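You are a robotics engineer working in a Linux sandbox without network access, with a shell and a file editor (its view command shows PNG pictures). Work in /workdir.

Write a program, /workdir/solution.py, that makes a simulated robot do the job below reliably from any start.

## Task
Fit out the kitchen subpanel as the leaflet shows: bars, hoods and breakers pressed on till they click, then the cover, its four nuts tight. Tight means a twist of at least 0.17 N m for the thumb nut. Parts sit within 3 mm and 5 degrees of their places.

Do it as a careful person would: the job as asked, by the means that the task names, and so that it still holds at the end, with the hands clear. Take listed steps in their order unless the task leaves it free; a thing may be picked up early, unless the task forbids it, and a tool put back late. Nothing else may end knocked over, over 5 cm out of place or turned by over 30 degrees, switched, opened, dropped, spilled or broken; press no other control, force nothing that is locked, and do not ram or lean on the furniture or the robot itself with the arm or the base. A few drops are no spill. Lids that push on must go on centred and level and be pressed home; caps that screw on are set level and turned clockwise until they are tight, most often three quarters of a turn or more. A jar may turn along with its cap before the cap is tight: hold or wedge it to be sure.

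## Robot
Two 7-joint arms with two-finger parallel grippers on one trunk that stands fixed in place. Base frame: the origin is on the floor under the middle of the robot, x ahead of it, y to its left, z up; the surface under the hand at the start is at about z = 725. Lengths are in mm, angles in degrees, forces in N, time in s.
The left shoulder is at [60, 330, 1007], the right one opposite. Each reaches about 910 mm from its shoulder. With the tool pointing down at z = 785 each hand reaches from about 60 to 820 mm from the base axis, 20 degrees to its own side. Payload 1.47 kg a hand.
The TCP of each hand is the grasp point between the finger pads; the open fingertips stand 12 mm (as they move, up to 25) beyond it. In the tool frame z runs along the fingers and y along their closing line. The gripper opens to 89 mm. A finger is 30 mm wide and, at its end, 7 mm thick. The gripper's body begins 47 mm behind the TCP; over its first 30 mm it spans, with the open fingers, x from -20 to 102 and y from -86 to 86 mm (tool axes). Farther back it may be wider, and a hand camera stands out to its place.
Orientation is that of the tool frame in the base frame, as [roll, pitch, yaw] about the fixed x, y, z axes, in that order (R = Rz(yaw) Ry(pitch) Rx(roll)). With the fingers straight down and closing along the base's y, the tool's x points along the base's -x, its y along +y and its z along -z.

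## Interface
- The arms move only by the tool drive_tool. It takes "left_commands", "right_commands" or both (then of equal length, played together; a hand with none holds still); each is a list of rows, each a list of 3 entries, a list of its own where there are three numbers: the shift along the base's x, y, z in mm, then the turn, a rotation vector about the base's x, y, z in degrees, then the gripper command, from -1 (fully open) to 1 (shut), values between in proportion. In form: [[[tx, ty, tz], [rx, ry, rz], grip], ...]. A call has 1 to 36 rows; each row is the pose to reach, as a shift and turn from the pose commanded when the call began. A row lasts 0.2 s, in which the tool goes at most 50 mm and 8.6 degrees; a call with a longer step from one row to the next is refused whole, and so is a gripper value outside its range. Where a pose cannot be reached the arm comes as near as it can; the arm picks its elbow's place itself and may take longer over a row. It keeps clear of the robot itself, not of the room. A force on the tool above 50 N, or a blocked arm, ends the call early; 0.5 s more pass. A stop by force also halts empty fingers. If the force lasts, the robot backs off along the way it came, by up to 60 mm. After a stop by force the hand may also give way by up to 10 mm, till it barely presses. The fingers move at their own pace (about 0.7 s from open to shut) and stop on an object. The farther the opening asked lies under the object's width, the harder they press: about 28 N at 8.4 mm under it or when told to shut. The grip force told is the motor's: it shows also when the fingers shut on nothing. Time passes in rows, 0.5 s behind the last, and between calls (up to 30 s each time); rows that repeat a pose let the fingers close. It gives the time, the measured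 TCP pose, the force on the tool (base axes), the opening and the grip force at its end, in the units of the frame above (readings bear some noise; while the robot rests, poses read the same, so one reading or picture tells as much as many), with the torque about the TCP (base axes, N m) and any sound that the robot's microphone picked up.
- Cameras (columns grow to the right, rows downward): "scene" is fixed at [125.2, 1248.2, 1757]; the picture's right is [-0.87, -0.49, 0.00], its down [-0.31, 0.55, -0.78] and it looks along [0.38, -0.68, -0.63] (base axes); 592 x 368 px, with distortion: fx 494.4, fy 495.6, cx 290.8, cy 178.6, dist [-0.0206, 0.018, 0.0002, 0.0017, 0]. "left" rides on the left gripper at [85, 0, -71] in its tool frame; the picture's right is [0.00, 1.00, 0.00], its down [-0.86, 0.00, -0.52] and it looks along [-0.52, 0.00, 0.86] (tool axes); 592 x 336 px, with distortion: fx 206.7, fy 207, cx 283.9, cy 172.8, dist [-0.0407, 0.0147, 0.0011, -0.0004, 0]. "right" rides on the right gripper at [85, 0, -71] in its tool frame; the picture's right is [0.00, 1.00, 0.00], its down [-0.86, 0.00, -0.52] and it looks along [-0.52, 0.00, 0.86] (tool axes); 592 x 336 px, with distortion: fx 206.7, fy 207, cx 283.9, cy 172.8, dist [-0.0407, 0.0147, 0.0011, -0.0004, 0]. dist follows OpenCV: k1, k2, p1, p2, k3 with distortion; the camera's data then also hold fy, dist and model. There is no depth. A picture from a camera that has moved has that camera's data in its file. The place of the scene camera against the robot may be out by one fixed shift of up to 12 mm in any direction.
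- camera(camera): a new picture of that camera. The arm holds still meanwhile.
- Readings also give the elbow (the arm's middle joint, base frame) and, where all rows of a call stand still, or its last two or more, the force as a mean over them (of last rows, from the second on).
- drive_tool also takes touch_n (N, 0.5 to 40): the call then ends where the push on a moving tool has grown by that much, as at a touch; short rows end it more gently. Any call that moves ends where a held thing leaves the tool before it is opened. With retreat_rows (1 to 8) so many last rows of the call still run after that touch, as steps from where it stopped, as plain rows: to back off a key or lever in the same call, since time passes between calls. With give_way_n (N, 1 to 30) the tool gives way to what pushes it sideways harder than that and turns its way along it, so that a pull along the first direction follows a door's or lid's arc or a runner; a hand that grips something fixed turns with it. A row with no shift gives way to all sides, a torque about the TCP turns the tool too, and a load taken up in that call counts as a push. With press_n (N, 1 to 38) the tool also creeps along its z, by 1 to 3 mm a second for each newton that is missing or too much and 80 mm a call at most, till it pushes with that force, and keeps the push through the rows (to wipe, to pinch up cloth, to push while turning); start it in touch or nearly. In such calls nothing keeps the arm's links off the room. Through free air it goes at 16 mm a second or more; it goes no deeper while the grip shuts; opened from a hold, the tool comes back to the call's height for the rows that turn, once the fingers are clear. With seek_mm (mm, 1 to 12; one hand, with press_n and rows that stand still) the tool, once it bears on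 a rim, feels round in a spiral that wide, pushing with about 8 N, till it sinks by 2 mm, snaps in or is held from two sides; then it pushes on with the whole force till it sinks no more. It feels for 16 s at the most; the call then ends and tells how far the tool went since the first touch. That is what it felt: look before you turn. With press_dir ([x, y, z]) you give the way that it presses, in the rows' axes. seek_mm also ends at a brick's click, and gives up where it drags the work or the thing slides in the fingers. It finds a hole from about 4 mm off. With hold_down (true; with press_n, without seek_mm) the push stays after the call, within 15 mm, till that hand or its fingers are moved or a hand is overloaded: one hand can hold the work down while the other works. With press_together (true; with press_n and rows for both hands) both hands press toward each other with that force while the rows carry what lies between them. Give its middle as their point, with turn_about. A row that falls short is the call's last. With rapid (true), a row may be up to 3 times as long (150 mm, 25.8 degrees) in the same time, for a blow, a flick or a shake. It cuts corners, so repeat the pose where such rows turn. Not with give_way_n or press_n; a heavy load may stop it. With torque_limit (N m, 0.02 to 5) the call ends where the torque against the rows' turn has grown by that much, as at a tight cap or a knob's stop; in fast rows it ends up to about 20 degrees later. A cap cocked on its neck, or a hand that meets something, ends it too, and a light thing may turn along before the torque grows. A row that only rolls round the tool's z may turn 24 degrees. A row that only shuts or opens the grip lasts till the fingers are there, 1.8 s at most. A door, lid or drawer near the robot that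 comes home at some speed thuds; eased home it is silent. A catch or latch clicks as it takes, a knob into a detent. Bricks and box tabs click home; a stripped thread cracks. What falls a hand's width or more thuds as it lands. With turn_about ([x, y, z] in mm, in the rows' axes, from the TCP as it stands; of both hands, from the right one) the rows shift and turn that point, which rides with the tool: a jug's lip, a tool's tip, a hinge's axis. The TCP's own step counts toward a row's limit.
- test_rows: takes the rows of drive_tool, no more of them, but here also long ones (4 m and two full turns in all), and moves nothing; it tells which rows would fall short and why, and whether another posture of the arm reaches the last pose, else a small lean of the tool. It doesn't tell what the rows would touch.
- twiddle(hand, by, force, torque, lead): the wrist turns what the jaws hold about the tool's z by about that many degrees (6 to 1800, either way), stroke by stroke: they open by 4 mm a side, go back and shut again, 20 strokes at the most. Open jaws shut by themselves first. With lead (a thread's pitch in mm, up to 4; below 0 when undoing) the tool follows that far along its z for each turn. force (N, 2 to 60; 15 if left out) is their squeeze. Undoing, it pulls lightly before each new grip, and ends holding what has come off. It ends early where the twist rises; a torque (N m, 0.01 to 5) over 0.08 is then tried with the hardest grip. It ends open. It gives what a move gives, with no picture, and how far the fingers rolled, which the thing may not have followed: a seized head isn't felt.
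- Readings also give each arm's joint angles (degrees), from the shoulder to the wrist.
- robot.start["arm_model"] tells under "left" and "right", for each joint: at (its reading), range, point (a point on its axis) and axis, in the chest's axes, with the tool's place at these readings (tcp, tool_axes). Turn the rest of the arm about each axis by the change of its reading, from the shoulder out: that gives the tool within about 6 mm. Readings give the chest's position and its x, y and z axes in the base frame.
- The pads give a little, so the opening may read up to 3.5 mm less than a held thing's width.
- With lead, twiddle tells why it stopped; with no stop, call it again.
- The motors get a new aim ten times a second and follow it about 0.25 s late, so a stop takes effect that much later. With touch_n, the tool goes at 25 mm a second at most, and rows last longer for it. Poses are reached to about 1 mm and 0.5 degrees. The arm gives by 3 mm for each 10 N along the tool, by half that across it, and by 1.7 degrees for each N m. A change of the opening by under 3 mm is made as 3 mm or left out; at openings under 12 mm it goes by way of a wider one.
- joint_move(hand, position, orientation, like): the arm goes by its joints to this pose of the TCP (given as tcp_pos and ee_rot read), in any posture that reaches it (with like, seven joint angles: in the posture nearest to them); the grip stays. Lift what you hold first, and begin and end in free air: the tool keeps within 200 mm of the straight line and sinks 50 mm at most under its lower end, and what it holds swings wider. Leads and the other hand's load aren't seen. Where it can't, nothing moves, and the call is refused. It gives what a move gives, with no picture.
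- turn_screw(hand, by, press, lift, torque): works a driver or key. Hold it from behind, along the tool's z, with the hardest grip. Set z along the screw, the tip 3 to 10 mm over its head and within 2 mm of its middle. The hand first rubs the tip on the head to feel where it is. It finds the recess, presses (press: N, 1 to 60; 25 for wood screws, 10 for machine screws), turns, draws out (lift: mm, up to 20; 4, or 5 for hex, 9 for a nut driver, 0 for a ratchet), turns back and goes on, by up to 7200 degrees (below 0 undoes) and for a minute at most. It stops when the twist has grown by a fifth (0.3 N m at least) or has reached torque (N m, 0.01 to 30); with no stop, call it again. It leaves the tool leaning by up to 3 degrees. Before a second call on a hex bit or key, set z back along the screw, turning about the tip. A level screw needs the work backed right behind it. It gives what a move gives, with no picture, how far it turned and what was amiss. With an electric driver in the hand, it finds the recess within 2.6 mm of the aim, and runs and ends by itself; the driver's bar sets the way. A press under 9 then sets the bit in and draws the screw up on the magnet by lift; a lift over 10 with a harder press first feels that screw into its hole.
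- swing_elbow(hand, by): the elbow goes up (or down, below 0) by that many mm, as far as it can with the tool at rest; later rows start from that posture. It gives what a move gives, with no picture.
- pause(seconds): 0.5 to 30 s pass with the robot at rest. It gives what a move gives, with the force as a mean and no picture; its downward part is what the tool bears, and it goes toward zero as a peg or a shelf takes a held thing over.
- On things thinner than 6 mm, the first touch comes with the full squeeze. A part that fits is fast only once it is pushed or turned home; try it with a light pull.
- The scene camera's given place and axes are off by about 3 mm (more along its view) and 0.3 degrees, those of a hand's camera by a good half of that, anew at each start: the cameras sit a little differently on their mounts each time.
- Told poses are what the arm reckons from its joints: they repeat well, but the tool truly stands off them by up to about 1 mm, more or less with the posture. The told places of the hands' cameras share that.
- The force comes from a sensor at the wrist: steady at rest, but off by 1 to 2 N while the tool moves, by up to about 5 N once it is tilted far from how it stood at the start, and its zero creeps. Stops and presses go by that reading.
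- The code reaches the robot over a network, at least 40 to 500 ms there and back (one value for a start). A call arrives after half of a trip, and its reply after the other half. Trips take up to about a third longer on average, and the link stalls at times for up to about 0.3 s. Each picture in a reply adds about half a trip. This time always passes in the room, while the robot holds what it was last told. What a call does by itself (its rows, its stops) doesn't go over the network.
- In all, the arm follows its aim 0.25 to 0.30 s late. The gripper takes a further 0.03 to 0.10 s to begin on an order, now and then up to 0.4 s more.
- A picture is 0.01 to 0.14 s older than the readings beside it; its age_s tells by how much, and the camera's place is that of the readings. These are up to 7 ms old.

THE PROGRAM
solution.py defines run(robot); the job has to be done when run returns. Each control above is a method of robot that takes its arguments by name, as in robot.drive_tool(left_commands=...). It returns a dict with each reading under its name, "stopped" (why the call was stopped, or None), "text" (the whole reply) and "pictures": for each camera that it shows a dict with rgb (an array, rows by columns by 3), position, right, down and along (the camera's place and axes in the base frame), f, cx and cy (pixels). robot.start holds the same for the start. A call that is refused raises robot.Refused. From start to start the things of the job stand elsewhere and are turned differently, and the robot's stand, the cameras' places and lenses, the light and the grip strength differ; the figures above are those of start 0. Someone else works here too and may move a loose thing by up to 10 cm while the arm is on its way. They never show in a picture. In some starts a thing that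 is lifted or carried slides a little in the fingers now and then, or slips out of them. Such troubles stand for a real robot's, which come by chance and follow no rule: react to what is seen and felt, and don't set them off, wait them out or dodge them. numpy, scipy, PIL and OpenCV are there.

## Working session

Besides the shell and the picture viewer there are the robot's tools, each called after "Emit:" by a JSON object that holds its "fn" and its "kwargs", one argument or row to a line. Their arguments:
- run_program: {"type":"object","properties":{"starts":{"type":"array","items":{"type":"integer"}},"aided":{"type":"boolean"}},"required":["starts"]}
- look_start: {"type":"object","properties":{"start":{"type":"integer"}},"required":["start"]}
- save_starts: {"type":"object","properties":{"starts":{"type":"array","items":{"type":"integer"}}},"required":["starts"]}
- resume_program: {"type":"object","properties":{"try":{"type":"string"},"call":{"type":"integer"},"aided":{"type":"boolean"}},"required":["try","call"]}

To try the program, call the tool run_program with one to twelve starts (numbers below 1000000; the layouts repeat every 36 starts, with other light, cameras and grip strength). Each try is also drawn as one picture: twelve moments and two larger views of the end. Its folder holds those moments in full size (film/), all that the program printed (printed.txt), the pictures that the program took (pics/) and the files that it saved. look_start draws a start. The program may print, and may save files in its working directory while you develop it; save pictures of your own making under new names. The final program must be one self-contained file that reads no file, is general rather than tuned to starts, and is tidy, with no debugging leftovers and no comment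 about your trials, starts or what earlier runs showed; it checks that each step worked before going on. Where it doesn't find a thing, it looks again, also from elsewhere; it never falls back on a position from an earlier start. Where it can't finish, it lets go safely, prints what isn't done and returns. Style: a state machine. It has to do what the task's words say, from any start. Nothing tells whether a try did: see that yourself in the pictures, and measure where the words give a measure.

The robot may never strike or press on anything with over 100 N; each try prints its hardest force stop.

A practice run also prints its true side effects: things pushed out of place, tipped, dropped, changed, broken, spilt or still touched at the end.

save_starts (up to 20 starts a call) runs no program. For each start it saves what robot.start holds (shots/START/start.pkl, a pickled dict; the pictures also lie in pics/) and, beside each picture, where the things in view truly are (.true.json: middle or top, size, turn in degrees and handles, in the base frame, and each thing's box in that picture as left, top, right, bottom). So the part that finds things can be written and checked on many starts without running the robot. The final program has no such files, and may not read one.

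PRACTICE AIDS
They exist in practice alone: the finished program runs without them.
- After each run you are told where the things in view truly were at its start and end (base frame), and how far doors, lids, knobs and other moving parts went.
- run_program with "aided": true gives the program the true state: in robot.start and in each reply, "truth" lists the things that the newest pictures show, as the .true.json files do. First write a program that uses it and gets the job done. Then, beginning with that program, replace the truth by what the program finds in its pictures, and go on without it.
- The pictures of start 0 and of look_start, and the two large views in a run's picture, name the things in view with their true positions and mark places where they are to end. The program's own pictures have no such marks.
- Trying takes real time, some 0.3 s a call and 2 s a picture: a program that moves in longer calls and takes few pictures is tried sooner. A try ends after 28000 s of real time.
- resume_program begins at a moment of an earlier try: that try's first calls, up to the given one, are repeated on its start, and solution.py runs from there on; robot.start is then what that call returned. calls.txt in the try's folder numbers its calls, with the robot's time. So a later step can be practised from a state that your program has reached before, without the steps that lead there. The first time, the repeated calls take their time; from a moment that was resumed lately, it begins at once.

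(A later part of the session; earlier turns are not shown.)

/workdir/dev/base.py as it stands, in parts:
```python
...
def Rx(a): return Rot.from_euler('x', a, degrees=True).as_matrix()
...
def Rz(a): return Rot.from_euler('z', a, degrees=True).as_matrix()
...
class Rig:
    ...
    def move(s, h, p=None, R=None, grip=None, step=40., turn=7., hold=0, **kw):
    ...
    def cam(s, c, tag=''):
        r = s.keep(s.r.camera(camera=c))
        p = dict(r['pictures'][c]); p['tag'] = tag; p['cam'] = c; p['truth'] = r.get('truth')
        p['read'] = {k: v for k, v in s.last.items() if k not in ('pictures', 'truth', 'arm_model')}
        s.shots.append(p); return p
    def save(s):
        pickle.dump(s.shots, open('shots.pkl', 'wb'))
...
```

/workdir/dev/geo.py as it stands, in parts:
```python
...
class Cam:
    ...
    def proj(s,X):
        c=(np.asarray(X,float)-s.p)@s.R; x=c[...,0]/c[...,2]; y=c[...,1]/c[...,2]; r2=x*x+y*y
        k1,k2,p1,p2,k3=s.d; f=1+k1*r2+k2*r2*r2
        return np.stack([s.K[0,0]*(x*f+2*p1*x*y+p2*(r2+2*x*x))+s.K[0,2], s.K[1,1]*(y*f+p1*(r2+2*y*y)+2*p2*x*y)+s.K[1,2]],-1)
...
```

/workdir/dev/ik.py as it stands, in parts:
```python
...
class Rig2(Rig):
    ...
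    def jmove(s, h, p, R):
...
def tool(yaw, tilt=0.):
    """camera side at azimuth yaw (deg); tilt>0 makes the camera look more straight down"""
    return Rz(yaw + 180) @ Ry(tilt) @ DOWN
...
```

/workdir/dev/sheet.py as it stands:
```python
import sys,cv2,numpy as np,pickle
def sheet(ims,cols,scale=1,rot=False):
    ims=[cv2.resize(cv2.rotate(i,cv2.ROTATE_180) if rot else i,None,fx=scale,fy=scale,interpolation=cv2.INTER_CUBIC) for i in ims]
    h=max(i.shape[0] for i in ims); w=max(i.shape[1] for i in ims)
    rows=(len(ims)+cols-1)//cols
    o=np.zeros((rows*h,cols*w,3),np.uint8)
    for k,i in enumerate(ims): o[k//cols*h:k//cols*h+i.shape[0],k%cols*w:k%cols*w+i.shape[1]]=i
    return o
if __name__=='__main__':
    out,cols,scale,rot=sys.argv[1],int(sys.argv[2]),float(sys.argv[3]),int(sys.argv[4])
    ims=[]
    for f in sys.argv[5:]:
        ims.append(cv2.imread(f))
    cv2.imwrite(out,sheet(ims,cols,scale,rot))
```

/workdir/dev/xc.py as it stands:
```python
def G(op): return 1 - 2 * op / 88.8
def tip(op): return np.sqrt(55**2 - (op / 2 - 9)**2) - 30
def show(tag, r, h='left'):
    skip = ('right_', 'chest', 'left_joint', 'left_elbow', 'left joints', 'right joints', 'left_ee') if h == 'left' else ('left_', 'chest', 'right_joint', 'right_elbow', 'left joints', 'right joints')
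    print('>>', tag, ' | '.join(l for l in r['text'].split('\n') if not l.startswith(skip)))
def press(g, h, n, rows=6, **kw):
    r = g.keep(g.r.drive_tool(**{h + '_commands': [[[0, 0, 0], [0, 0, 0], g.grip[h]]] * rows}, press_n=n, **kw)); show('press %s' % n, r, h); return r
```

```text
............................................................................................................................................................................................................................................................................................................................................................................................................................................................................................................................................................................................................................................................................................................................................................................................................................................................................................................................................................................................................................................................................................................................................................................................................................................................................................................................................................................................................................................................................................................................................................
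1798523420.8804643 48.578967571258545 0.145956608
2103 2 /workdir/runs/010_start9 vm

start 10: the program ran to its end; ended at 38 s after 24 calls; force stops 0; side effects: none; picture: runs/010_start10/film.png
truly, at the start (base frame, mm): subpanel enclosure middle [655.0, 210.0, 764.0], turned -90.0 degrees; panel cover middle [645.0, 648.0, 739.0], turned 179.0 degrees; neutral bar middle [481.0, -181.0, 734.0], turned -172.0 degrees; ground bar middle [504.0, 425.0, 734.0], turned -165.0 degrees; lug hood middle [466.0, 179.0, 734.0], turned 51.0 degrees; lug hood middle [421.0, -108.0, 734.0], turned 140.0 degrees; double breaker middle [656.0, -138.0, 750.0], turned -167.0 degrees; ground fault breaker middle [503.0, 66.0, 737.0], turned -155.0 degrees; single breaker middle [612.0, -27.0, 737.0], turned 100.0 degrees; single breaker middle [735.0, -263.0, 737.0], turned -18.0 degrees; ground fault breaker middle [486.0, -36.0, 737.0], turned 115.0 degrees; single breaker middle [784.0, -89.0, 737.0], turned -34.0 degrees; single breaker middle [627.0, -302.0, 737.0], turned 30.0 degrees; thumb nut middle [485.0, 289.0, 733.0], turned -134.0 degrees; thumb nut middle [431.0, 280.0, 733.0], turned -3.0 degrees; thumb nut middle [444.0, 66.0, 733.0], turned 61.0 degrees
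truly, at the end (base frame, mm): subpanel enclosure middle [655.0, 210.0, 764.0], turned -90.0 degrees; panel cover middle [645.0, 648.0, 739.0], turned 179.0 degrees; neutral bar middle [481.0, -181.0, 734.0], turned -172.0 degrees; ground bar middle [504.0, 425.0, 734.0], turned -165.0 degrees; lug hood middle [466.0, 179.0, 734.0], turned 51.0 degrees; lug hood middle [421.0, -108.0, 734.0], turned 140.0 degrees; double breaker middle [656.0, -138.0, 750.0], turned -167.0 degrees; ground fault breaker middle [503.0, 66.0, 737.0], turned -155.0 degrees; single breaker middle [612.0, -27.0, 737.0], turned 100.0 degrees; single breaker middle [735.0, -263.0, 737.0], turned -18.0 degrees; ground fault breaker middle [486.0, -36.0, 737.0], turned 115.0 degrees; single breaker middle [784.0, -89.0, 737.0], turned -34.0 degrees; single breaker middle [627.0, -302.0, 737.0], turned 30.0 degrees; thumb nut middle [485.0, 289.0, 733.0], turned -134.0 degrees; thumb nut middle [431.0, 280.0, 733.0], turned -3.0 degrees; thumb nut middle [444.0, 66.0, 733.0], turned 61.0 degrees
.7, -65.4, -48.2, 167.9, -48.6, 42.8, 6.5]
move left [663.7 660.  945.4] err [-0.1 -0.1 -0.6] 0.5 None F [-0.2, -0.3, -0.1] open 88.8 [] q [112.4, -34.3, -136.9, 95.5, -9.5, 31.5, -28.5]
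move left [663.7 420.  945.4] err [-0.4  0.1  0.8] 0.3 None F [0.4, -0.1, 0.1] open 88.8 [] q [127.5, -15.6, -135.8, 119.3, -14.4, 19.1, 0.1]
move left [663.7 170.  945.4] err [ 0.4 -0.8 -0.5] 0.4 None F [0.8, -0.1, 0.0] open 88.8 [] q [154.2, -20.3, -134.9, 111.8, -45.6, 30.2, 49.0]
move left [413.7 170.  945.4] err [-0.2  1.1  0. ] 0.2 None F [0.1, 0.0, -0.2] open 88.8 [] q [169.2, 40.5, -135.4, 159.8, 26.1, 25.7, 11.7]
move left [413.7 420.  945.4] err [-0.2  0.7  0.2] 0.2 None F [0.3, -0.2, 0.0] open 88.8 [] q [137.8, 41.8, -152.5, 162.7, 51.1, 34.3, -54.4]
jmove left [734.3 210.  906.4] err [-0.1 -0.9  0.3] 0.1 None asked [ 54.  62. -48. 116.  17. -55.  36.] got [52.9, 60.6, -47.0, 116.1, 17.1, -55.3, 34.2] 37.2
............................................................................................................................................................................................................................................................................................................................................................................................................................................................................................................................................................................................................................................................................................................................................................................................................................................................................................................................................................................................................................................................................................................................................................................................................................................................................................................................................................................................................................................................................................................................................................
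1798523419.9383068 54.37113308906555 0.145551439
2095 2 /workdir/runs/010_start10 vm

start 11: the program ran to its end; ended at 39 s after 24 calls; force stops 0; side effects: none; picture: runs/010_start11/film.png
truly, at the start (base frame, mm): subpanel enclosure middle [655.0, 260.0, 764.0], turned -90.0 degrees; panel cover middle [638.0, 627.0, 739.0], turned 167.0 degrees; neutral bar middle [489.0, 168.0, 736.0], turned -88.0 degrees; ground bar middle [497.0, 346.0, 736.0], turned -98.0 degrees; lug hood middle [503.0, 274.0, 734.0], turned -173.0 degrees; lug hood middle [757.0, 36.0, 734.0], turned 72.0 degrees; double breaker middle [658.0, -123.0, 750.0], turned -152.0 degrees; ground fault breaker middle [541.0, 20.0, 737.0], turned 99.0 degrees; single breaker middle [827.0, -42.0, 737.0], turned -53.0 degrees; single breaker middle [657.0, -6.0, 737.0], turned 83.0 degrees; ground fault breaker middle [764.0, -149.0, 737.0], turned 54.0 degrees; single breaker middle [547.0, -144.0, 737.0], turned -161.0 degrees; single breaker middle [425.0, 90.0, 737.0], turned -152.0 degrees; thumb nut middle [491.0, 420.0, 733.0], turned -113.0 degrees; thumb nut middle [427.0, 345.0, 733.0], turned -144.0 degrees; thumb nut middle [433.0, 199.0, 733.0], turned 96.0 degrees
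truly, at the end (base frame, mm): subpanel enclosure middle [655.0, 260.0, 764.0], turned -90.0 degrees; panel cover middle [638.0, 627.0, 739.0], turned 167.0 degrees; neutral bar middle [489.0, 168.0, 736.0], turned -88.0 degrees; ground bar middle [497.0, 346.0, 736.0], turned -98.0 degrees; lug hood middle [503.0, 274.0, 734.0], turned -173.0 degrees; lug hood middle [757.0, 36.0, 734.0], turned 72.0 degrees; double breaker middle [658.0, -123.0, 750.0], turned -152.0 degrees; ground fault breaker middle [541.0, 20.0, 737.0], turned 99.0 degrees; single breaker middle [827.0, -42.0, 737.0], turned -53.0 degrees; single breaker middle [657.0, -6.0, 737.0], turned 83.0 degrees; ground fault breaker middle [764.0, -149.0, 737.0], turned 54.0 degrees; single breaker middle [547.0, -144.0, 737.0], turned -161.0 degrees; single breaker middle [425.0, 90.0, 737.0], turned -152.0 degrees; thumb nut middle [491.0, 420.0, 733.0], turned -113.0 degrees; thumb nut middle [427.0, 345.0, 733.0], turned -144.0 degrees; thumb nut middle [433.0, 199.0, 733.0], turned 96.0 degrees
[] q [1.1, -56.3, -35.5, 169.7, -27.0, 34.2, -9.0]
move left [663.7 660.  945.4] err [-0.9  0.8  0. ] 0.1 None F [0.2, 0.0, 0.5] open 88.7 [] q [112.0, -34.6, -136.3, 95.1, -10.8, 32.2, -27.4]
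move left [663.7 420.  945.4] err [ 0.3 -0.3  0.3] 0.1 None F [0.0, -0.2, 0.4] open 88.7 [] q [126.6, -16.1, -134.9, 119.1, -14.9, 19.3, 0.2]
move left [663.7 170.  945.4] err [0.2 0.  0. ] 0.2 None F [0.1, -0.4, 0.8] open 88.7 [] q [154.6, -19.9, -135.7, 112.3, -45.6, 29.2, 49.1]
move left [413.7 170.  945.4] err [ 0.6 -0.4 -0.5] 0.2 None F [0.1, 0.1, 0.7] open 88.7 [] q [169.3, 40.1, -135.3, 159.7, 25.6, 25.2, 12.2]
move left [413.7 420.  945.4] err [-0.4  0.6  0.1] 0.4 None F [0.2, 0.0, 0.7] open 88.7 [] q [137.7, 41.9, -152.4, 162.7, 51.0, 34.4, -53.7]
jmove left [734.3 260.  906.4] err [-0.1  0.3 -0. ] 0.1 None asked [ 47.  61. -49. 118.  10. -60.  39.] got [46.5, 60.0, -47.5, 117.6, 9.9, -60.0, 37.3] 38.2
............................................................................................................................................................................................................................................................................................................................................................................................................................................................................................................................................................................................................................................................................................................................................................................................................................................................................................................................................................................................................................................................................................................................................................................................................................................................................................................................................................................................................................................................................................................................................................
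1798523389.5860662 54.57207536697388 0.148435419
2051 2 /workdir/runs/010_start11 vm
```

```bash
cd /workdir; python3 - <<'EOF'
import pickle,sys
sys.path.insert(0,'/workdir/dev')
from sheet import sheet
from geo import *
ims=[]
for s in range(12):
    S=pickle.load(open(f'/workdir/runs/010_start{s}/shots.pkl','rb'))
    p=[x for x in S if x['tag']=='leaflet'][0]
    L=[t for x in S for t in (x['truth'] or []) if 'leaflet' in t['name']]
    E=[t for x in S for t in (x['truth'] or []) if 'enclosure' in t['name']][0]
    print(s,E['centre'],E['yaw'],L[0] if L else None, {t['name'] for x in S for t in (x['truth'] or [])}-{'subpanel enclosure','panel cover','neutral bar','ground bar','lug hood','double breaker','ground fault breaker','single breaker','thumb nut','leaflet'})
    im=p['rgb'][:300,90:500,::-1]; im=np.clip(im*(200/np.percentile(im,90)),0,255).astype(np.uint8); ims.append(im)
cv2.imwrite('/workdir/v/leaf.png',sheet(ims,4,1.15))
S=pickle.load(open(f'/workdir/runs/010_start0/shots.pkl','rb'))
cv2.imwrite('/workdir/v/t.png',sheet([s['rgb'][...,::-1] for s in S[:10]],3,0.9))
EOF
```

```text
0 [675.0, 187.0, 764.0] -96.0 None set()
1 [667.0, 324.0, 764.0] -93.0 None set()
2 [707.0, 153.0, 764.0] 92.0 None set()
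3 [692.0, 153.0, 764.0] 89.0 None set()
4 [697.0, 105.0, 764.0] -87.0 None set()
5 [678.0, 221.0, 764.0] -84.0 None set()
6 [687.0, 165.0, 764.0] -84.0 None set()
7 [663.0, 324.0, 764.0] -84.0 None set()
8 [681.0, 192.0, 764.0] -89.0 None set()
9 [717.0, 114.0, 764.0] -87.0 None set()
10 [655.0, 210.0, 764.0] -90.0 None set()
11 [655.0, 260.0, 764.0] -90.0 None set()
```

View /workdir/v/leaf.png

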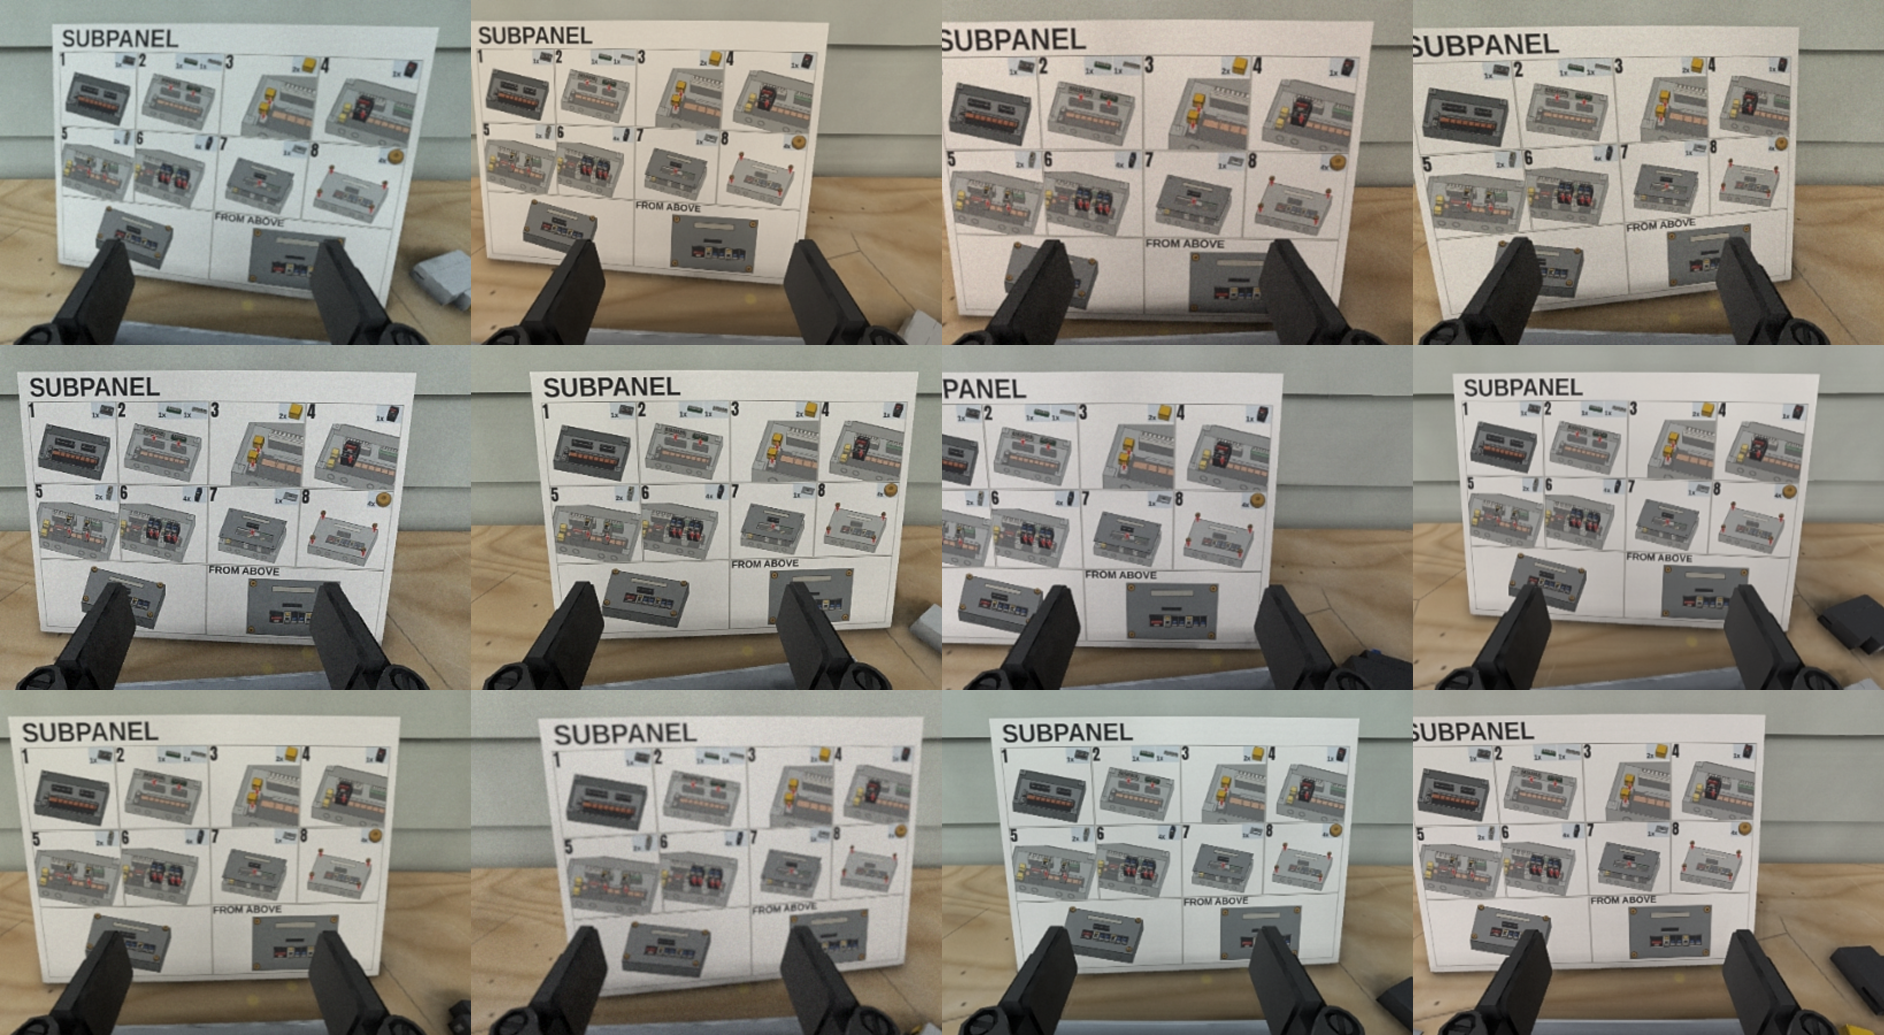

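View /workdir/v/t.png

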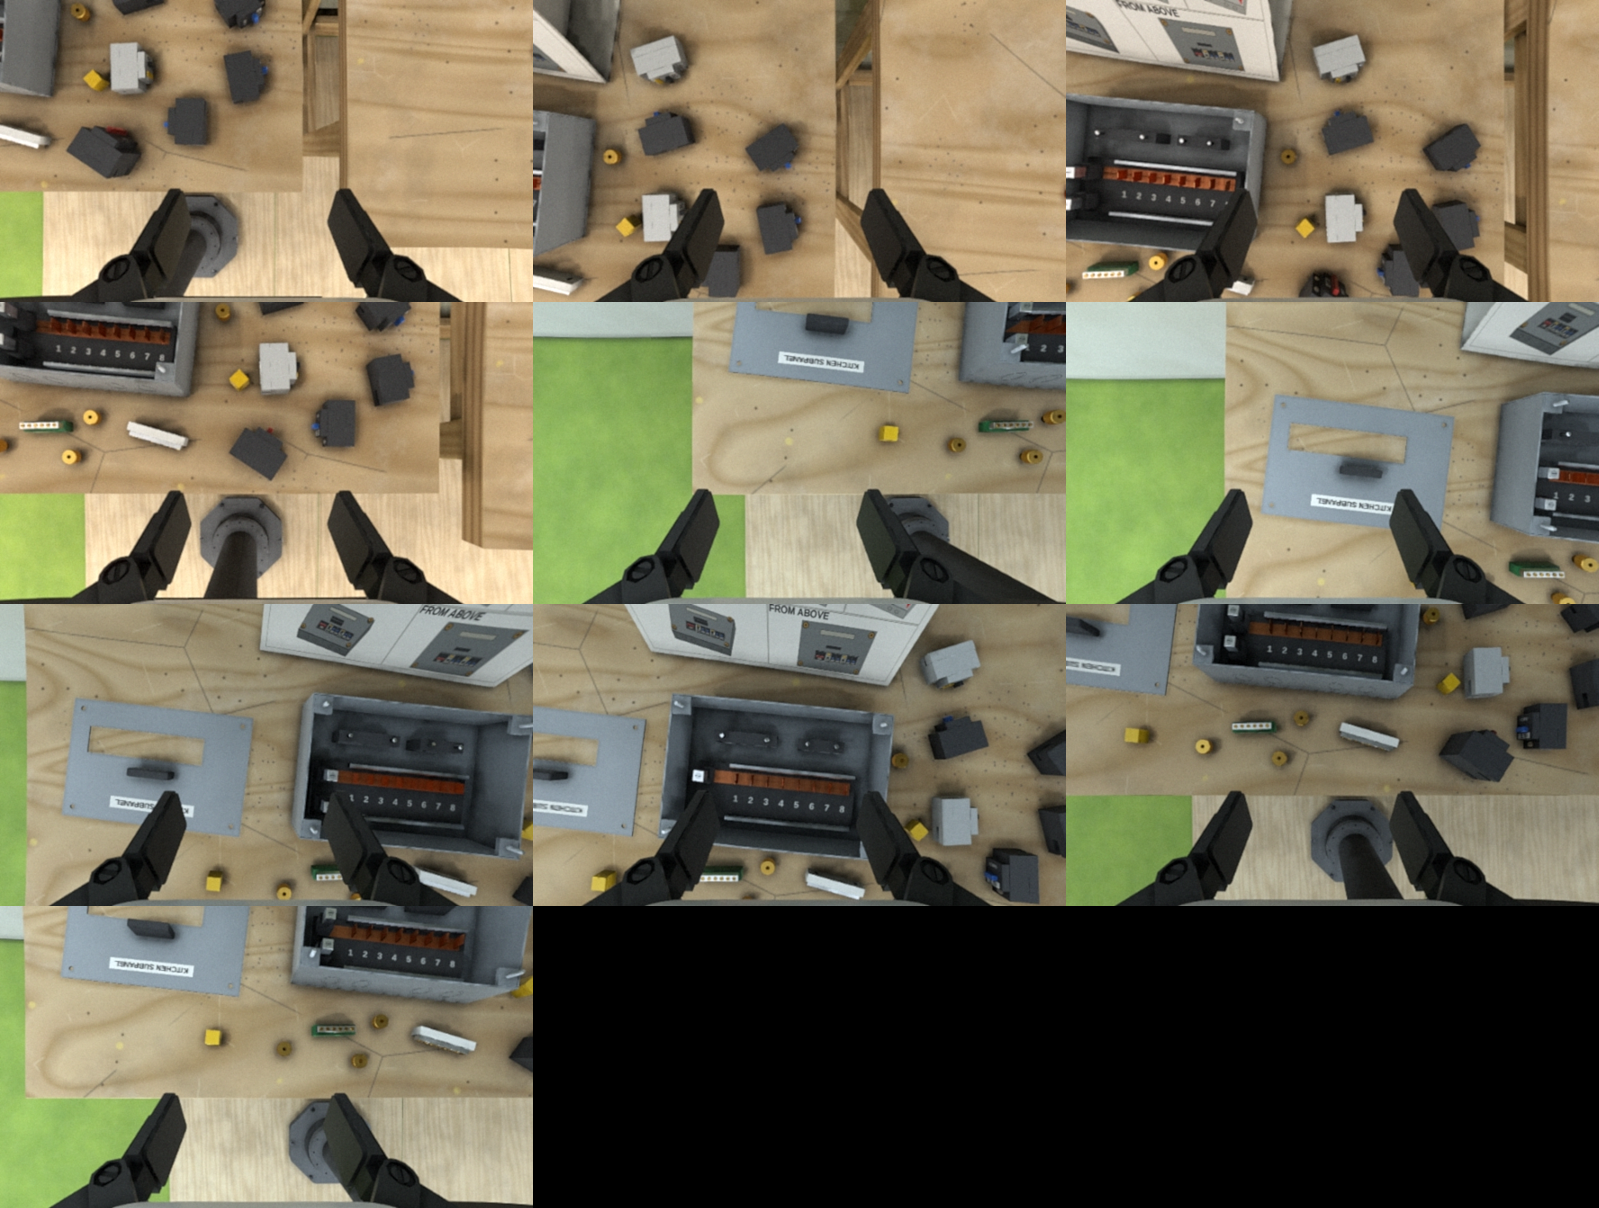

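```bash
cd /workdir; cat dev/truth.py; python3 - <<'EOF'
import pickle,sys,json,glob
sys.path.insert(0,'/workdir/dev')
from sheet import sheet
from geo import *
print({t['foot_top_z'][0] for f in glob.glob('shots/*/pics/*.true.json') for t in json.load(open(f))['things']})
for s in range(36):
    for f in glob.glob(f'shots/{s}/pics/*.true.json'):
        L=[t for t in json.load(open(f))['things'] if 'leaf' in t['name']]
        if L: print(s,L[0]['centre'],L[0]['size'],L[0]['yaw'],L[0]['tilt'],end=' | '); break
ims=[]
for s in range(12):
    S=pickle.load(open(f'/workdir/runs/010_start{s}/shots.pkl','rb'))[:10]
    xs=np.arange(1100,300,-3.); ys=np.arange(1000,-600,-3.); Y,X=np.meshgrid(ys,xs); P=np.stack([X,Y,X*0+725],-1)
    O=[]
    for p in S:
        c=Cam(p); uv=c.proj(P).astype(np.float32); im=c.rgb.astype(np.float32).copy(); im[205:,70:520]=np.nan
        o=cv2.remap(im,uv[...,0],uv[...,1],cv2.INTER_LINEAR,borderValue=(np.nan,)*3); 
        o[np.hypot(X-c.p[0],Y-c.p[1])>560]=np.nan; O.append(o)
    O=np.array(O)
    if s<3:
        print()
        for grp in (range(4),range(4,10)):
            ref=np.nanmedian(O[list(grp)],0); m=(X>400)&(X<900)
            print([np.nanmedian((O[k]/ref)[m],0).round(2).tolist() for k in grp])
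    ims.append(np.nan_to_num(np.nanmedian(O,0))[...,::-1].astype(np.uint8))
cv2.imwrite('v/t.png',sheet(ims,3,1))
S=pickle.load(open('/workdir/runs/005_start32/shots.pkl','rb')); print([(s['cam'],s['tag']) for s in S][14:])
cv2.imwrite('v/g.png',sheet([s['rgb'][...,::-1] for s in S[16:]],3,1))
EOF
```

```text
import json
def things(s):
    th={}
    for c in ['scene','left','right']:
        for t in json.load(open(f'/workdir/shots/{s%36}/pics/000_{c}.true.json'))['things']:
            th[(t['name'],tuple(t['centre']))]=t
    return list(th.values())
{725.0}

[[0.9900000095367432, 0.9900000095367432, 0.9900000095367432], [1.0099999904632568, 1.0099999904632568, 1.0199999809265137], [0.9900000095367432, 0.9900000095367432, 0.9900000095367432], [1.0099999904632568, 1.0, 1.0]]
[[1.0, 1.0, 1.0], [1.0199999809265137, 1.0199999809265137, 1.0199999809265137], [0.9700000286102295, 0.9700000286102295, 0.9800000190734863], [1.0, 1.0, 1.0], [0.9200000166893005, 0.9200000166893005, 0.9100000262260437], [1.059999942779541, 1.059999942779541, 1.059999942779541]]

[[1.0199999809265137, 1.0199999809265137, 1.0199999809265137], [1.0399999618530273, 1.0399999618530273, 1.0399999618530273], [0.9900000095367432, 0.9900000095367432, 0.9900000095367432], [0.9800000190734863, 0.9800000190734863, 0.9800000190734863]]
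[[1.0, 1.0, 1.0], [1.0, 1.0, 1.0], [0.9599999785423279, 0.9599999785423279, 0.9700000286102295], [1.0399999618530273, 1.0399999618530273, 1.0399999618530273], [0.9700000286102295, 0.9700000286102295, 0.9700000286102295], [1.0499999523162842, 1.059999942779541, 1.059999942779541]]

[[1.059999942779541, 1.059999942779541, 1.0700000524520874], [1.0399999618530273, 1.0399999618530273, 1.0499999523162842], [0.9700000286102295, 0.9700000286102295, 0.9599999785423279], [0.949999988079071, 0.949999988079071, 0.949999988079071]]
[[1.0, 1.0, 1.0], [0.9300000071525574, 0.9200000166893005, 0.9200000166893005], [1.0299999713897705, 1.0199999809265137, 1.0199999809265137], [1.0199999809265137, 1.0199999809265137, 1.0199999809265137], [1.059999942779541, 1.059999942779541, 1.059999942779541], [0.9700000286102295, 0.9700000286102295, 0.9700000286102295]]
[('left', 'encl'), ('left', 'encl'), ('right', 'grip'), ('right', 'grip'), ('right', 'grip'), ('right', 'grip'), ('right', 'grip')]<stdin>:23: RuntimeWarning: All-NaN slice encountered
<stdin>:25: RuntimeWarning: All-NaN slice encountered
<stdin>:24: RuntimeWarning: invalid value encountered in divide
```

View /workdir/v/t.png

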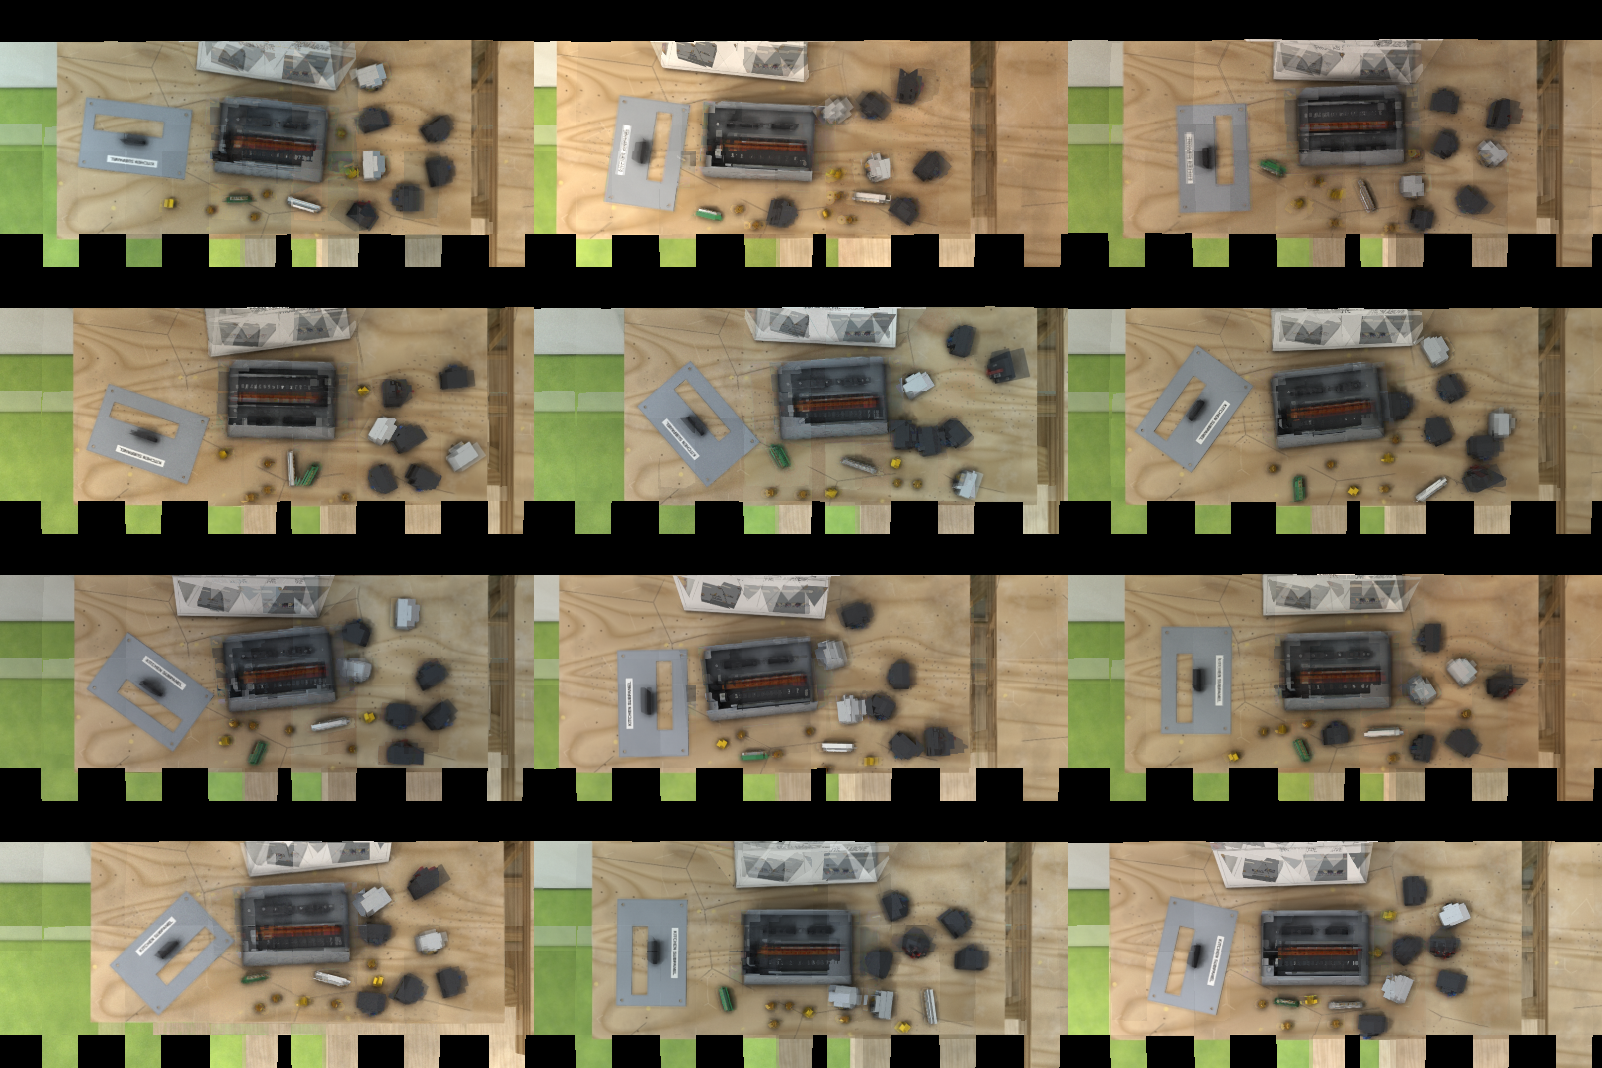

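View /workdir/v/g.png

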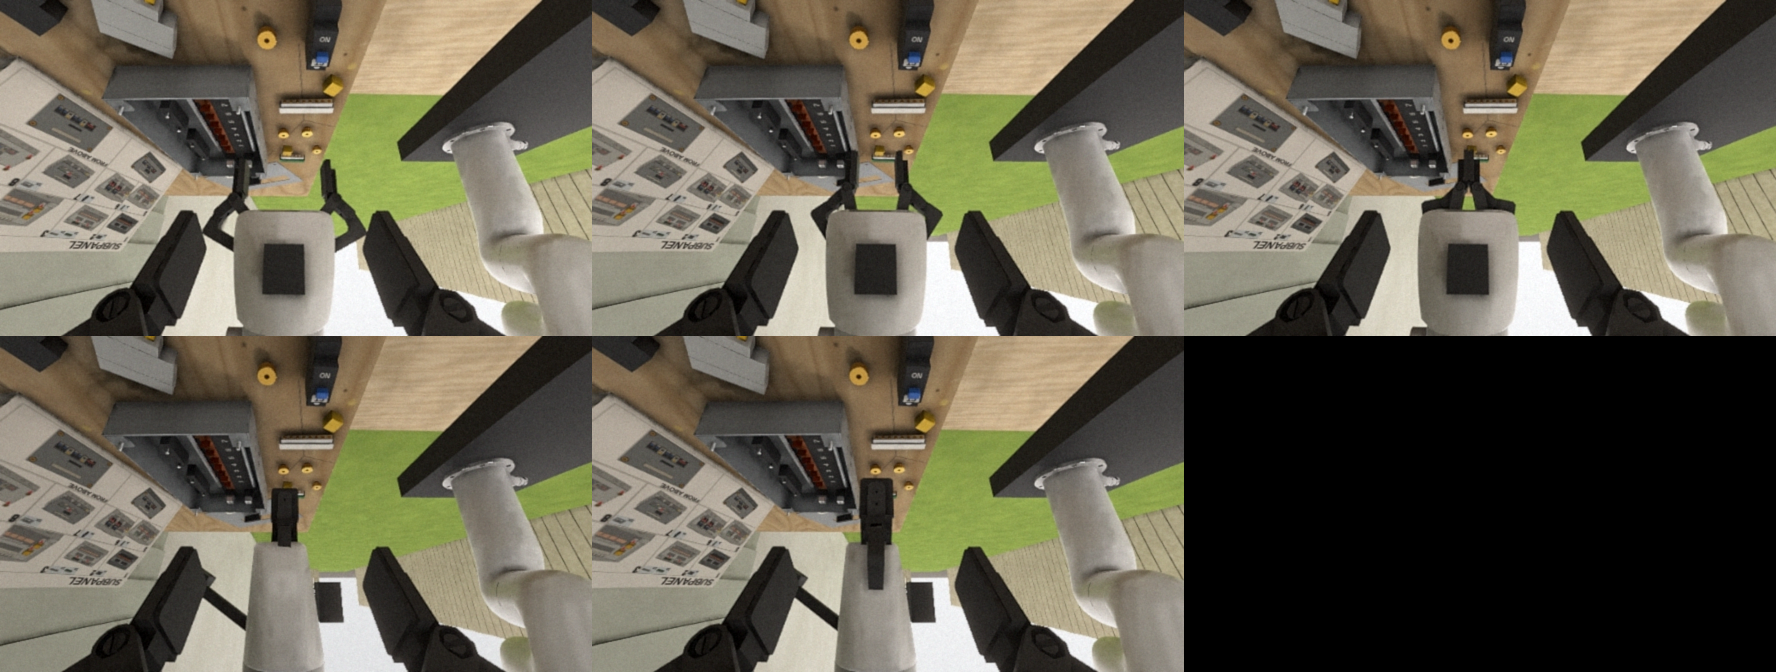

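```bash
cd /workdir; cat > dev/col.py <<'EOF'
import pickle,sys,json,glob
sys.path.insert(0,'/workdir/dev')
from geo import *
D={}
rng=np.random.default_rng(0)
for s in range(12):
    S=pickle.load(open(f'/workdir/runs/010_start{s}/shots.pkl','rb'))[:10]
    th={(t['name'],tuple(t['centre'])):t for p in S for t in p['truth']}.values()
    for p in S:
        c=Cam(p); im=cv2.GaussianBlur(c.rgb.astype(np.float32),(0,0),.8)
        def get(P):
            uv=c.proj(P); ok=(uv[:,0]>2)&(uv[:,0]<589)&(uv[:,1]>2)&(uv[:,1]<333)&~((uv[:,1]>203)&(uv[:,0]>70)&(uv[:,0]<520))
            uv=np.round(uv[ok]).astype(int); return im[uv[:,1],uv[:,0]]
        P=np.c_[rng.uniform(430,900,3000),rng.uniform(-380,720,3000),np.full(3000,725.)]
        for t in th: P=P[np.hypot(*(P[:,:2]-t['centre'][:2]).T)>np.hypot(*t['size'][:2])/2+(40 if 'encl' in t['name'] else 25)]
        P=P[(P[:,0]<800)]
        b=get(P); ref=np.median(b,0); D.setdefault('ref',[]).append(ref[None]); D.setdefault('bench',[]).append(b/ref)
        for t in th:
            n=t['name']; C=np.array(t['centre']); C[2]=t['foot_top_z'][1]
            if 'encl' in n: continue
            if 'cover' in n:
                a=np.radians(t['yaw']); C[2]=727; P=C+np.c_[rng.uniform(-140,140,20),rng.uniform(-100,-70,20),np.zeros(20)]@Rot.from_euler('z',a).as_matrix().T
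            elif 'nut' in n: a=rng.uniform(0,7,10); P=C+np.c_[7.5*np.cos(a),7.5*np.sin(a),0*a]
            elif 'bar' in n:
                if t['tilt']<45: n+=' up'
                P=C+np.c_[rng.uniform(-2,2,(10,2)),np.zeros(10)]
            else: r=6 if 'hood' in n else 14; P=C+np.c_[rng.uniform(-r,r,(10,2)),np.zeros(10)]
            D.setdefault(n,[]).append(get(P)/ref)
D={k:np.concatenate(v) for k,v in D.items()}
print('ref',np.percentile(D.pop('ref'),[2,50,98],axis=0))
pickle.dump(D,open('/tmp/col.pkl','wb'))
im=np.full((700,1500,3),255,np.uint8)
cols={'bench':(180,180,180),'panel cover':(255,128,0),'neutral bar':(255,0,255),'ground bar':(0,160,0),'lug hood':(0,220,220),'double breaker':(0,0,255),'single breaker':(0,0,0),'ground fault breaker':(255,0,0),'thumb nut':(0,90,160),'neutral bar up':(128,0,128),'ground bar up':(0,255,0)}
for k,v in D.items():
    l=np.log(v+.04); u=l[:,0]-l[:,1]; w=l[:,2]-l[:,1]; L=l[:,1]
    print(f'{k:22s}',len(v),'R/G',np.percentile(u,[5,50,95]),'B/G',np.percentile(w,[5,50,95]),'L',np.percentile(L,[5,50,95]))
    for a,b,c in list(zip(u,w,L))[::max(1,len(u)//4000)]:
        cv2.circle(im,(int(400+a*400),int(250-b*300)),1,cols[k],-1); cv2.circle(im,(int(1250+c*250),int(250-b*300)),1,cols[k],-1)
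cv2.imwrite('/workdir/v/t.png',im)
EOF
python3 dev/col.py
```

```text
ref [[120.1  102.72  80.06]
 [158.49 136.58 103.47]
 [210.61 181.18 139.79]]
bench                  20394 R/G [-0.03 -0.    0.04] B/G [-0.05  0.    0.05] L [-0.22  0.04  0.18]
panel cover            830 R/G [-0.2  -0.18 -0.16] B/G [0.24 0.28 0.31] L [-0.09  0.1   0.32]
neutral bar            450 R/G [-0.17 -0.15 -0.13] B/G [0.21 0.25 0.27] L [0.12 0.44 0.57]
ground bar up          140 R/G [-0.13 -0.08  0.  ] B/G [-0.06  0.09  0.22] L [-0.52 -0.07  0.51]
lug hood               915 R/G [0.01 0.04 0.06] B/G [-1.32 -0.94 -0.53] L [0.1  0.24 0.4 ]
double breaker         348 R/G [-0.18 -0.16 -0.14] B/G [0.26 0.29 0.31] L [-0.87 -0.78 -0.66]
ground fault breaker   898 R/G [-0.19 -0.17 -0.15] B/G [0.24 0.27 0.29] L [0.14 0.26 0.35]
single breaker         1716 R/G [-0.18 -0.16 -0.13] B/G [0.26 0.29 0.31] L [-0.93 -0.78 -0.63]
thumb nut              1422 R/G [-0.01  0.07  0.13] B/G [-0.65 -0.43 -0.24] L [-0.67 -0.2   0.42]
ground bar             366 R/G [-0.95 -0.61 -0.2 ] B/G [-0.24 -0.05  0.19] L [-0.48 -0.15  0.25]
neutral bar up         90 R/G [-0.14 -0.1  -0.01] B/G [-0.04  0.18  0.23] L [-0.43  0.14  0.5 ]
```

View /workdir/v/t.png

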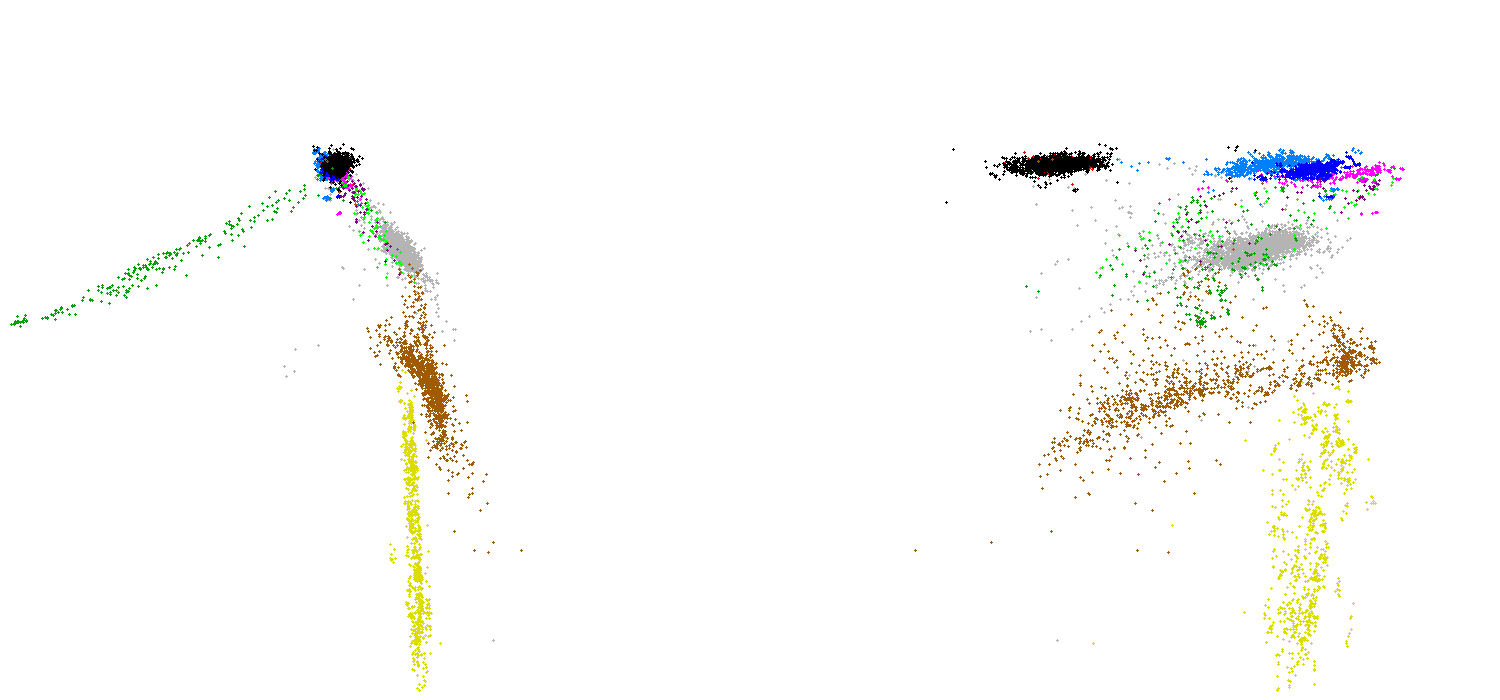

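```bash
cd /workdir; cat > dev/x5.py <<'EOF'
import sys
def T4(R, p):
    T = np.eye(4); T[:3, :3] = R; T[:3, 3] = p; return T
def grasp(tipc, a, x, w):
    a = np.array(a, float); x = np.array(x, float); return T4(np.stack([x, np.cross(a, x), a], 1), np.array(tipc) - a * tip(w))
def run(robot):
    sys.stdout = open('log.txt', 'w')
    g = Rig2(robot)
    P = T4(Rz(1) @ np.array([[1, 0, 0], [0, 0, 1], [0, -1, 0.]]).T, [459.5, 243.7, 734])
    g1 = grasp([-36, -6.5, 11], [0, -1, 0], [1, 0, 0], 22)
    A = P @ g1
    g.jmove('right', [400, -350, 950], tool(0))
    g.jmove('left', A[:3, 3] + [0, 0, 110], A[:3, :3]); g.move('left', A[:3, 3] + [0, 0, 20], A[:3, :3], grip=G(40)); g.move('left', A[:3, 3], A[:3, :3], hold=1)
    r = g.move('left', grip=1); show('grip', r); print(list(r.keys())); g.move('left', A[:3, 3] + [0, 0, 130], A[:3, :3])
    H = T4(Rx(-45) @ P[:3, :3], [520, -20, 870]); A = H @ g1
    g.move('left', A[:3, 3], A[:3, :3], hold=1)
    g2 = grasp([10, 0, 3], [0, 0, -1], [1, 0, 0], 18); B = H @ g2
    g.move('right', B[:3, 3] - 70 * B[:3, 2], B[:3, :3], grip=G(34), hold=1); g.cam('right', 'ho'); g.cam('left', 'ho')
    for dx in (0, -5, -10, -15, -25):
        d = 70 * B[:3, 2] + [dx, 0, 0]
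        r = robot.test_rows(right_commands=[[(d * k / 7).tolist(), [0, 0, 0], G(34)] for k in range(1, 8)]); print(dx, r['text'][:600], [k for k in r if 'short' in k])
    show('in', g.move('right', B[:3, 3], B[:3, :3], touch_n=5, step=5), 'right'); g.cam('right', 'ho'); g.cam('left', 'ho')
    show('grip', g.move('right', grip=1), 'right'); show('open', g.move('left', grip=G(36)))
    g.move('left', A[:3, 3] - 90 * A[:3, 2], A[:3, :3]); g.cam('right', 'held')
    g.move('left', [400, 350, 950], tool(0))
    B = T4(np.eye(3), [460, 233, 725]) @ g2
    g.move('right', B[:3, 3] + [0, 0, 100], B[:3, :3]); g.cam('right', 'held')
    show('down', g.move('right', B[:3, 3] - [0, 0, 5], B[:3, :3], touch_n=4, step=5), 'right'); g.move('right', grip=G(40)); g.move('right', B[:3, 3] + [0, 0, 100], B[:3, :3]); g.cam('right', 'after')
    # finger pictures at several openings, in front of the bench
    g.move('right', [420, -350, 950], tool(0))
    for h, p in (('left', [480, 700, 800]),):
        g.move(h, [p[0], p[1], 900], tool(0, 25))
        for op in (88.8, 70, 50, 30, 15):
            g.move(h, grip=G(op), hold=1); g.cam(h, 'fingers')
    g.save(); sys.stdout.flush()
EOF
cat dev/base.py dev/ik.py dev/xc.py dev/x5.py > solution.py
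```

```text
(no output)
```

Emit:
{"fn": "run_program", "kwargs": {
  "starts": [32],
  "aided": true
}}

```text
start 32: the program ran to its end; ended at 55 s after 41 calls; force stops 0; side effects: none; picture: runs/011_start32/film.png
truly, at the start (base frame, mm): subpanel enclosure middle [655.0, 310.0, 764.0], turned -90.0 degrees; panel cover middle [616.0, 672.0, 739.0], turned -151.0 degrees; neutral bar middle [460.0, 233.0, 734.0], turned 1.0 degrees; ground bar middle [479.0, 459.0, 734.0], turned -3.0 degrees; lug hood middle [493.0, 414.0, 734.0], turned -98.0 degrees; lug hood middle [422.0, 183.0, 734.0], turned -29.0 degrees; double breaker middle [706.0, -144.0, 750.0], turned 163.0 degrees; ground fault breaker middle [484.0, -150.0, 737.0], turned 167.0 degrees; single breaker middle [777.0, 41.0, 737.0], turned -125.0 degrees; single breaker middle [459.0, 82.0, 758.0], turned 178.0 degrees; ground fault breaker middle [667.0, 72.0, 737.0], turned -87.0 degrees; single breaker middle [549.0, -3.0, 737.0], turned -107.0 degrees; single breaker middle [441.0, -27.0, 737.0], turned -29.0 degrees; thumb nut middle [503.0, 327.0, 733.0], turned 30.0 degrees; thumb nut middle [416.0, 407.0, 733.0], turned -75.0 degrees; thumb nut middle [450.0, 322.0, 733.0], turned -40.0 degrees
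truly, at the end (base frame, mm): subpanel enclosure middle [655.0, 310.0, 764.0], turned -90.0 degrees; panel cover middle [616.0, 672.0, 739.0], turned -151.0 degrees; neutral bar middle [460.0, 234.0, 736.0], turned 0.0 degrees; ground bar middle [479.0, 459.0, 734.0], turned -3.0 degrees; lug hood middle [493.0, 414.0, 734.0], turned -98.0 degrees; lug hood middle [422.0, 183.0, 734.0], turned -29.0 degrees; double breaker middle [706.0, -144.0, 750.0], turned 163.0 degrees; ground fault breaker middle [484.0, -150.0, 737.0], turned 167.0 degrees; single breaker middle [777.0, 41.0, 737.0], turned -125.0 degrees; single breaker middle [459.0, 82.0, 758.0], turned 178.0 degrees; ground fault breaker middle [667.0, 72.0, 737.0], turned -87.0 degrees; single breaker middle [549.0, -3.0, 737.0], turned -107.0 degrees; single breaker middle [441.0, -27.0, 737.0], turned -29.0 degrees; thumb nut middle [503.0, 327.0, 733.0], turned 30.0 degrees; thumb nut middle [416.0, 407.0, 733.0], turned -75.0 degrees; thumb nut middle [450.0, 322.0, 733.0], turned -40.0 degrees
```

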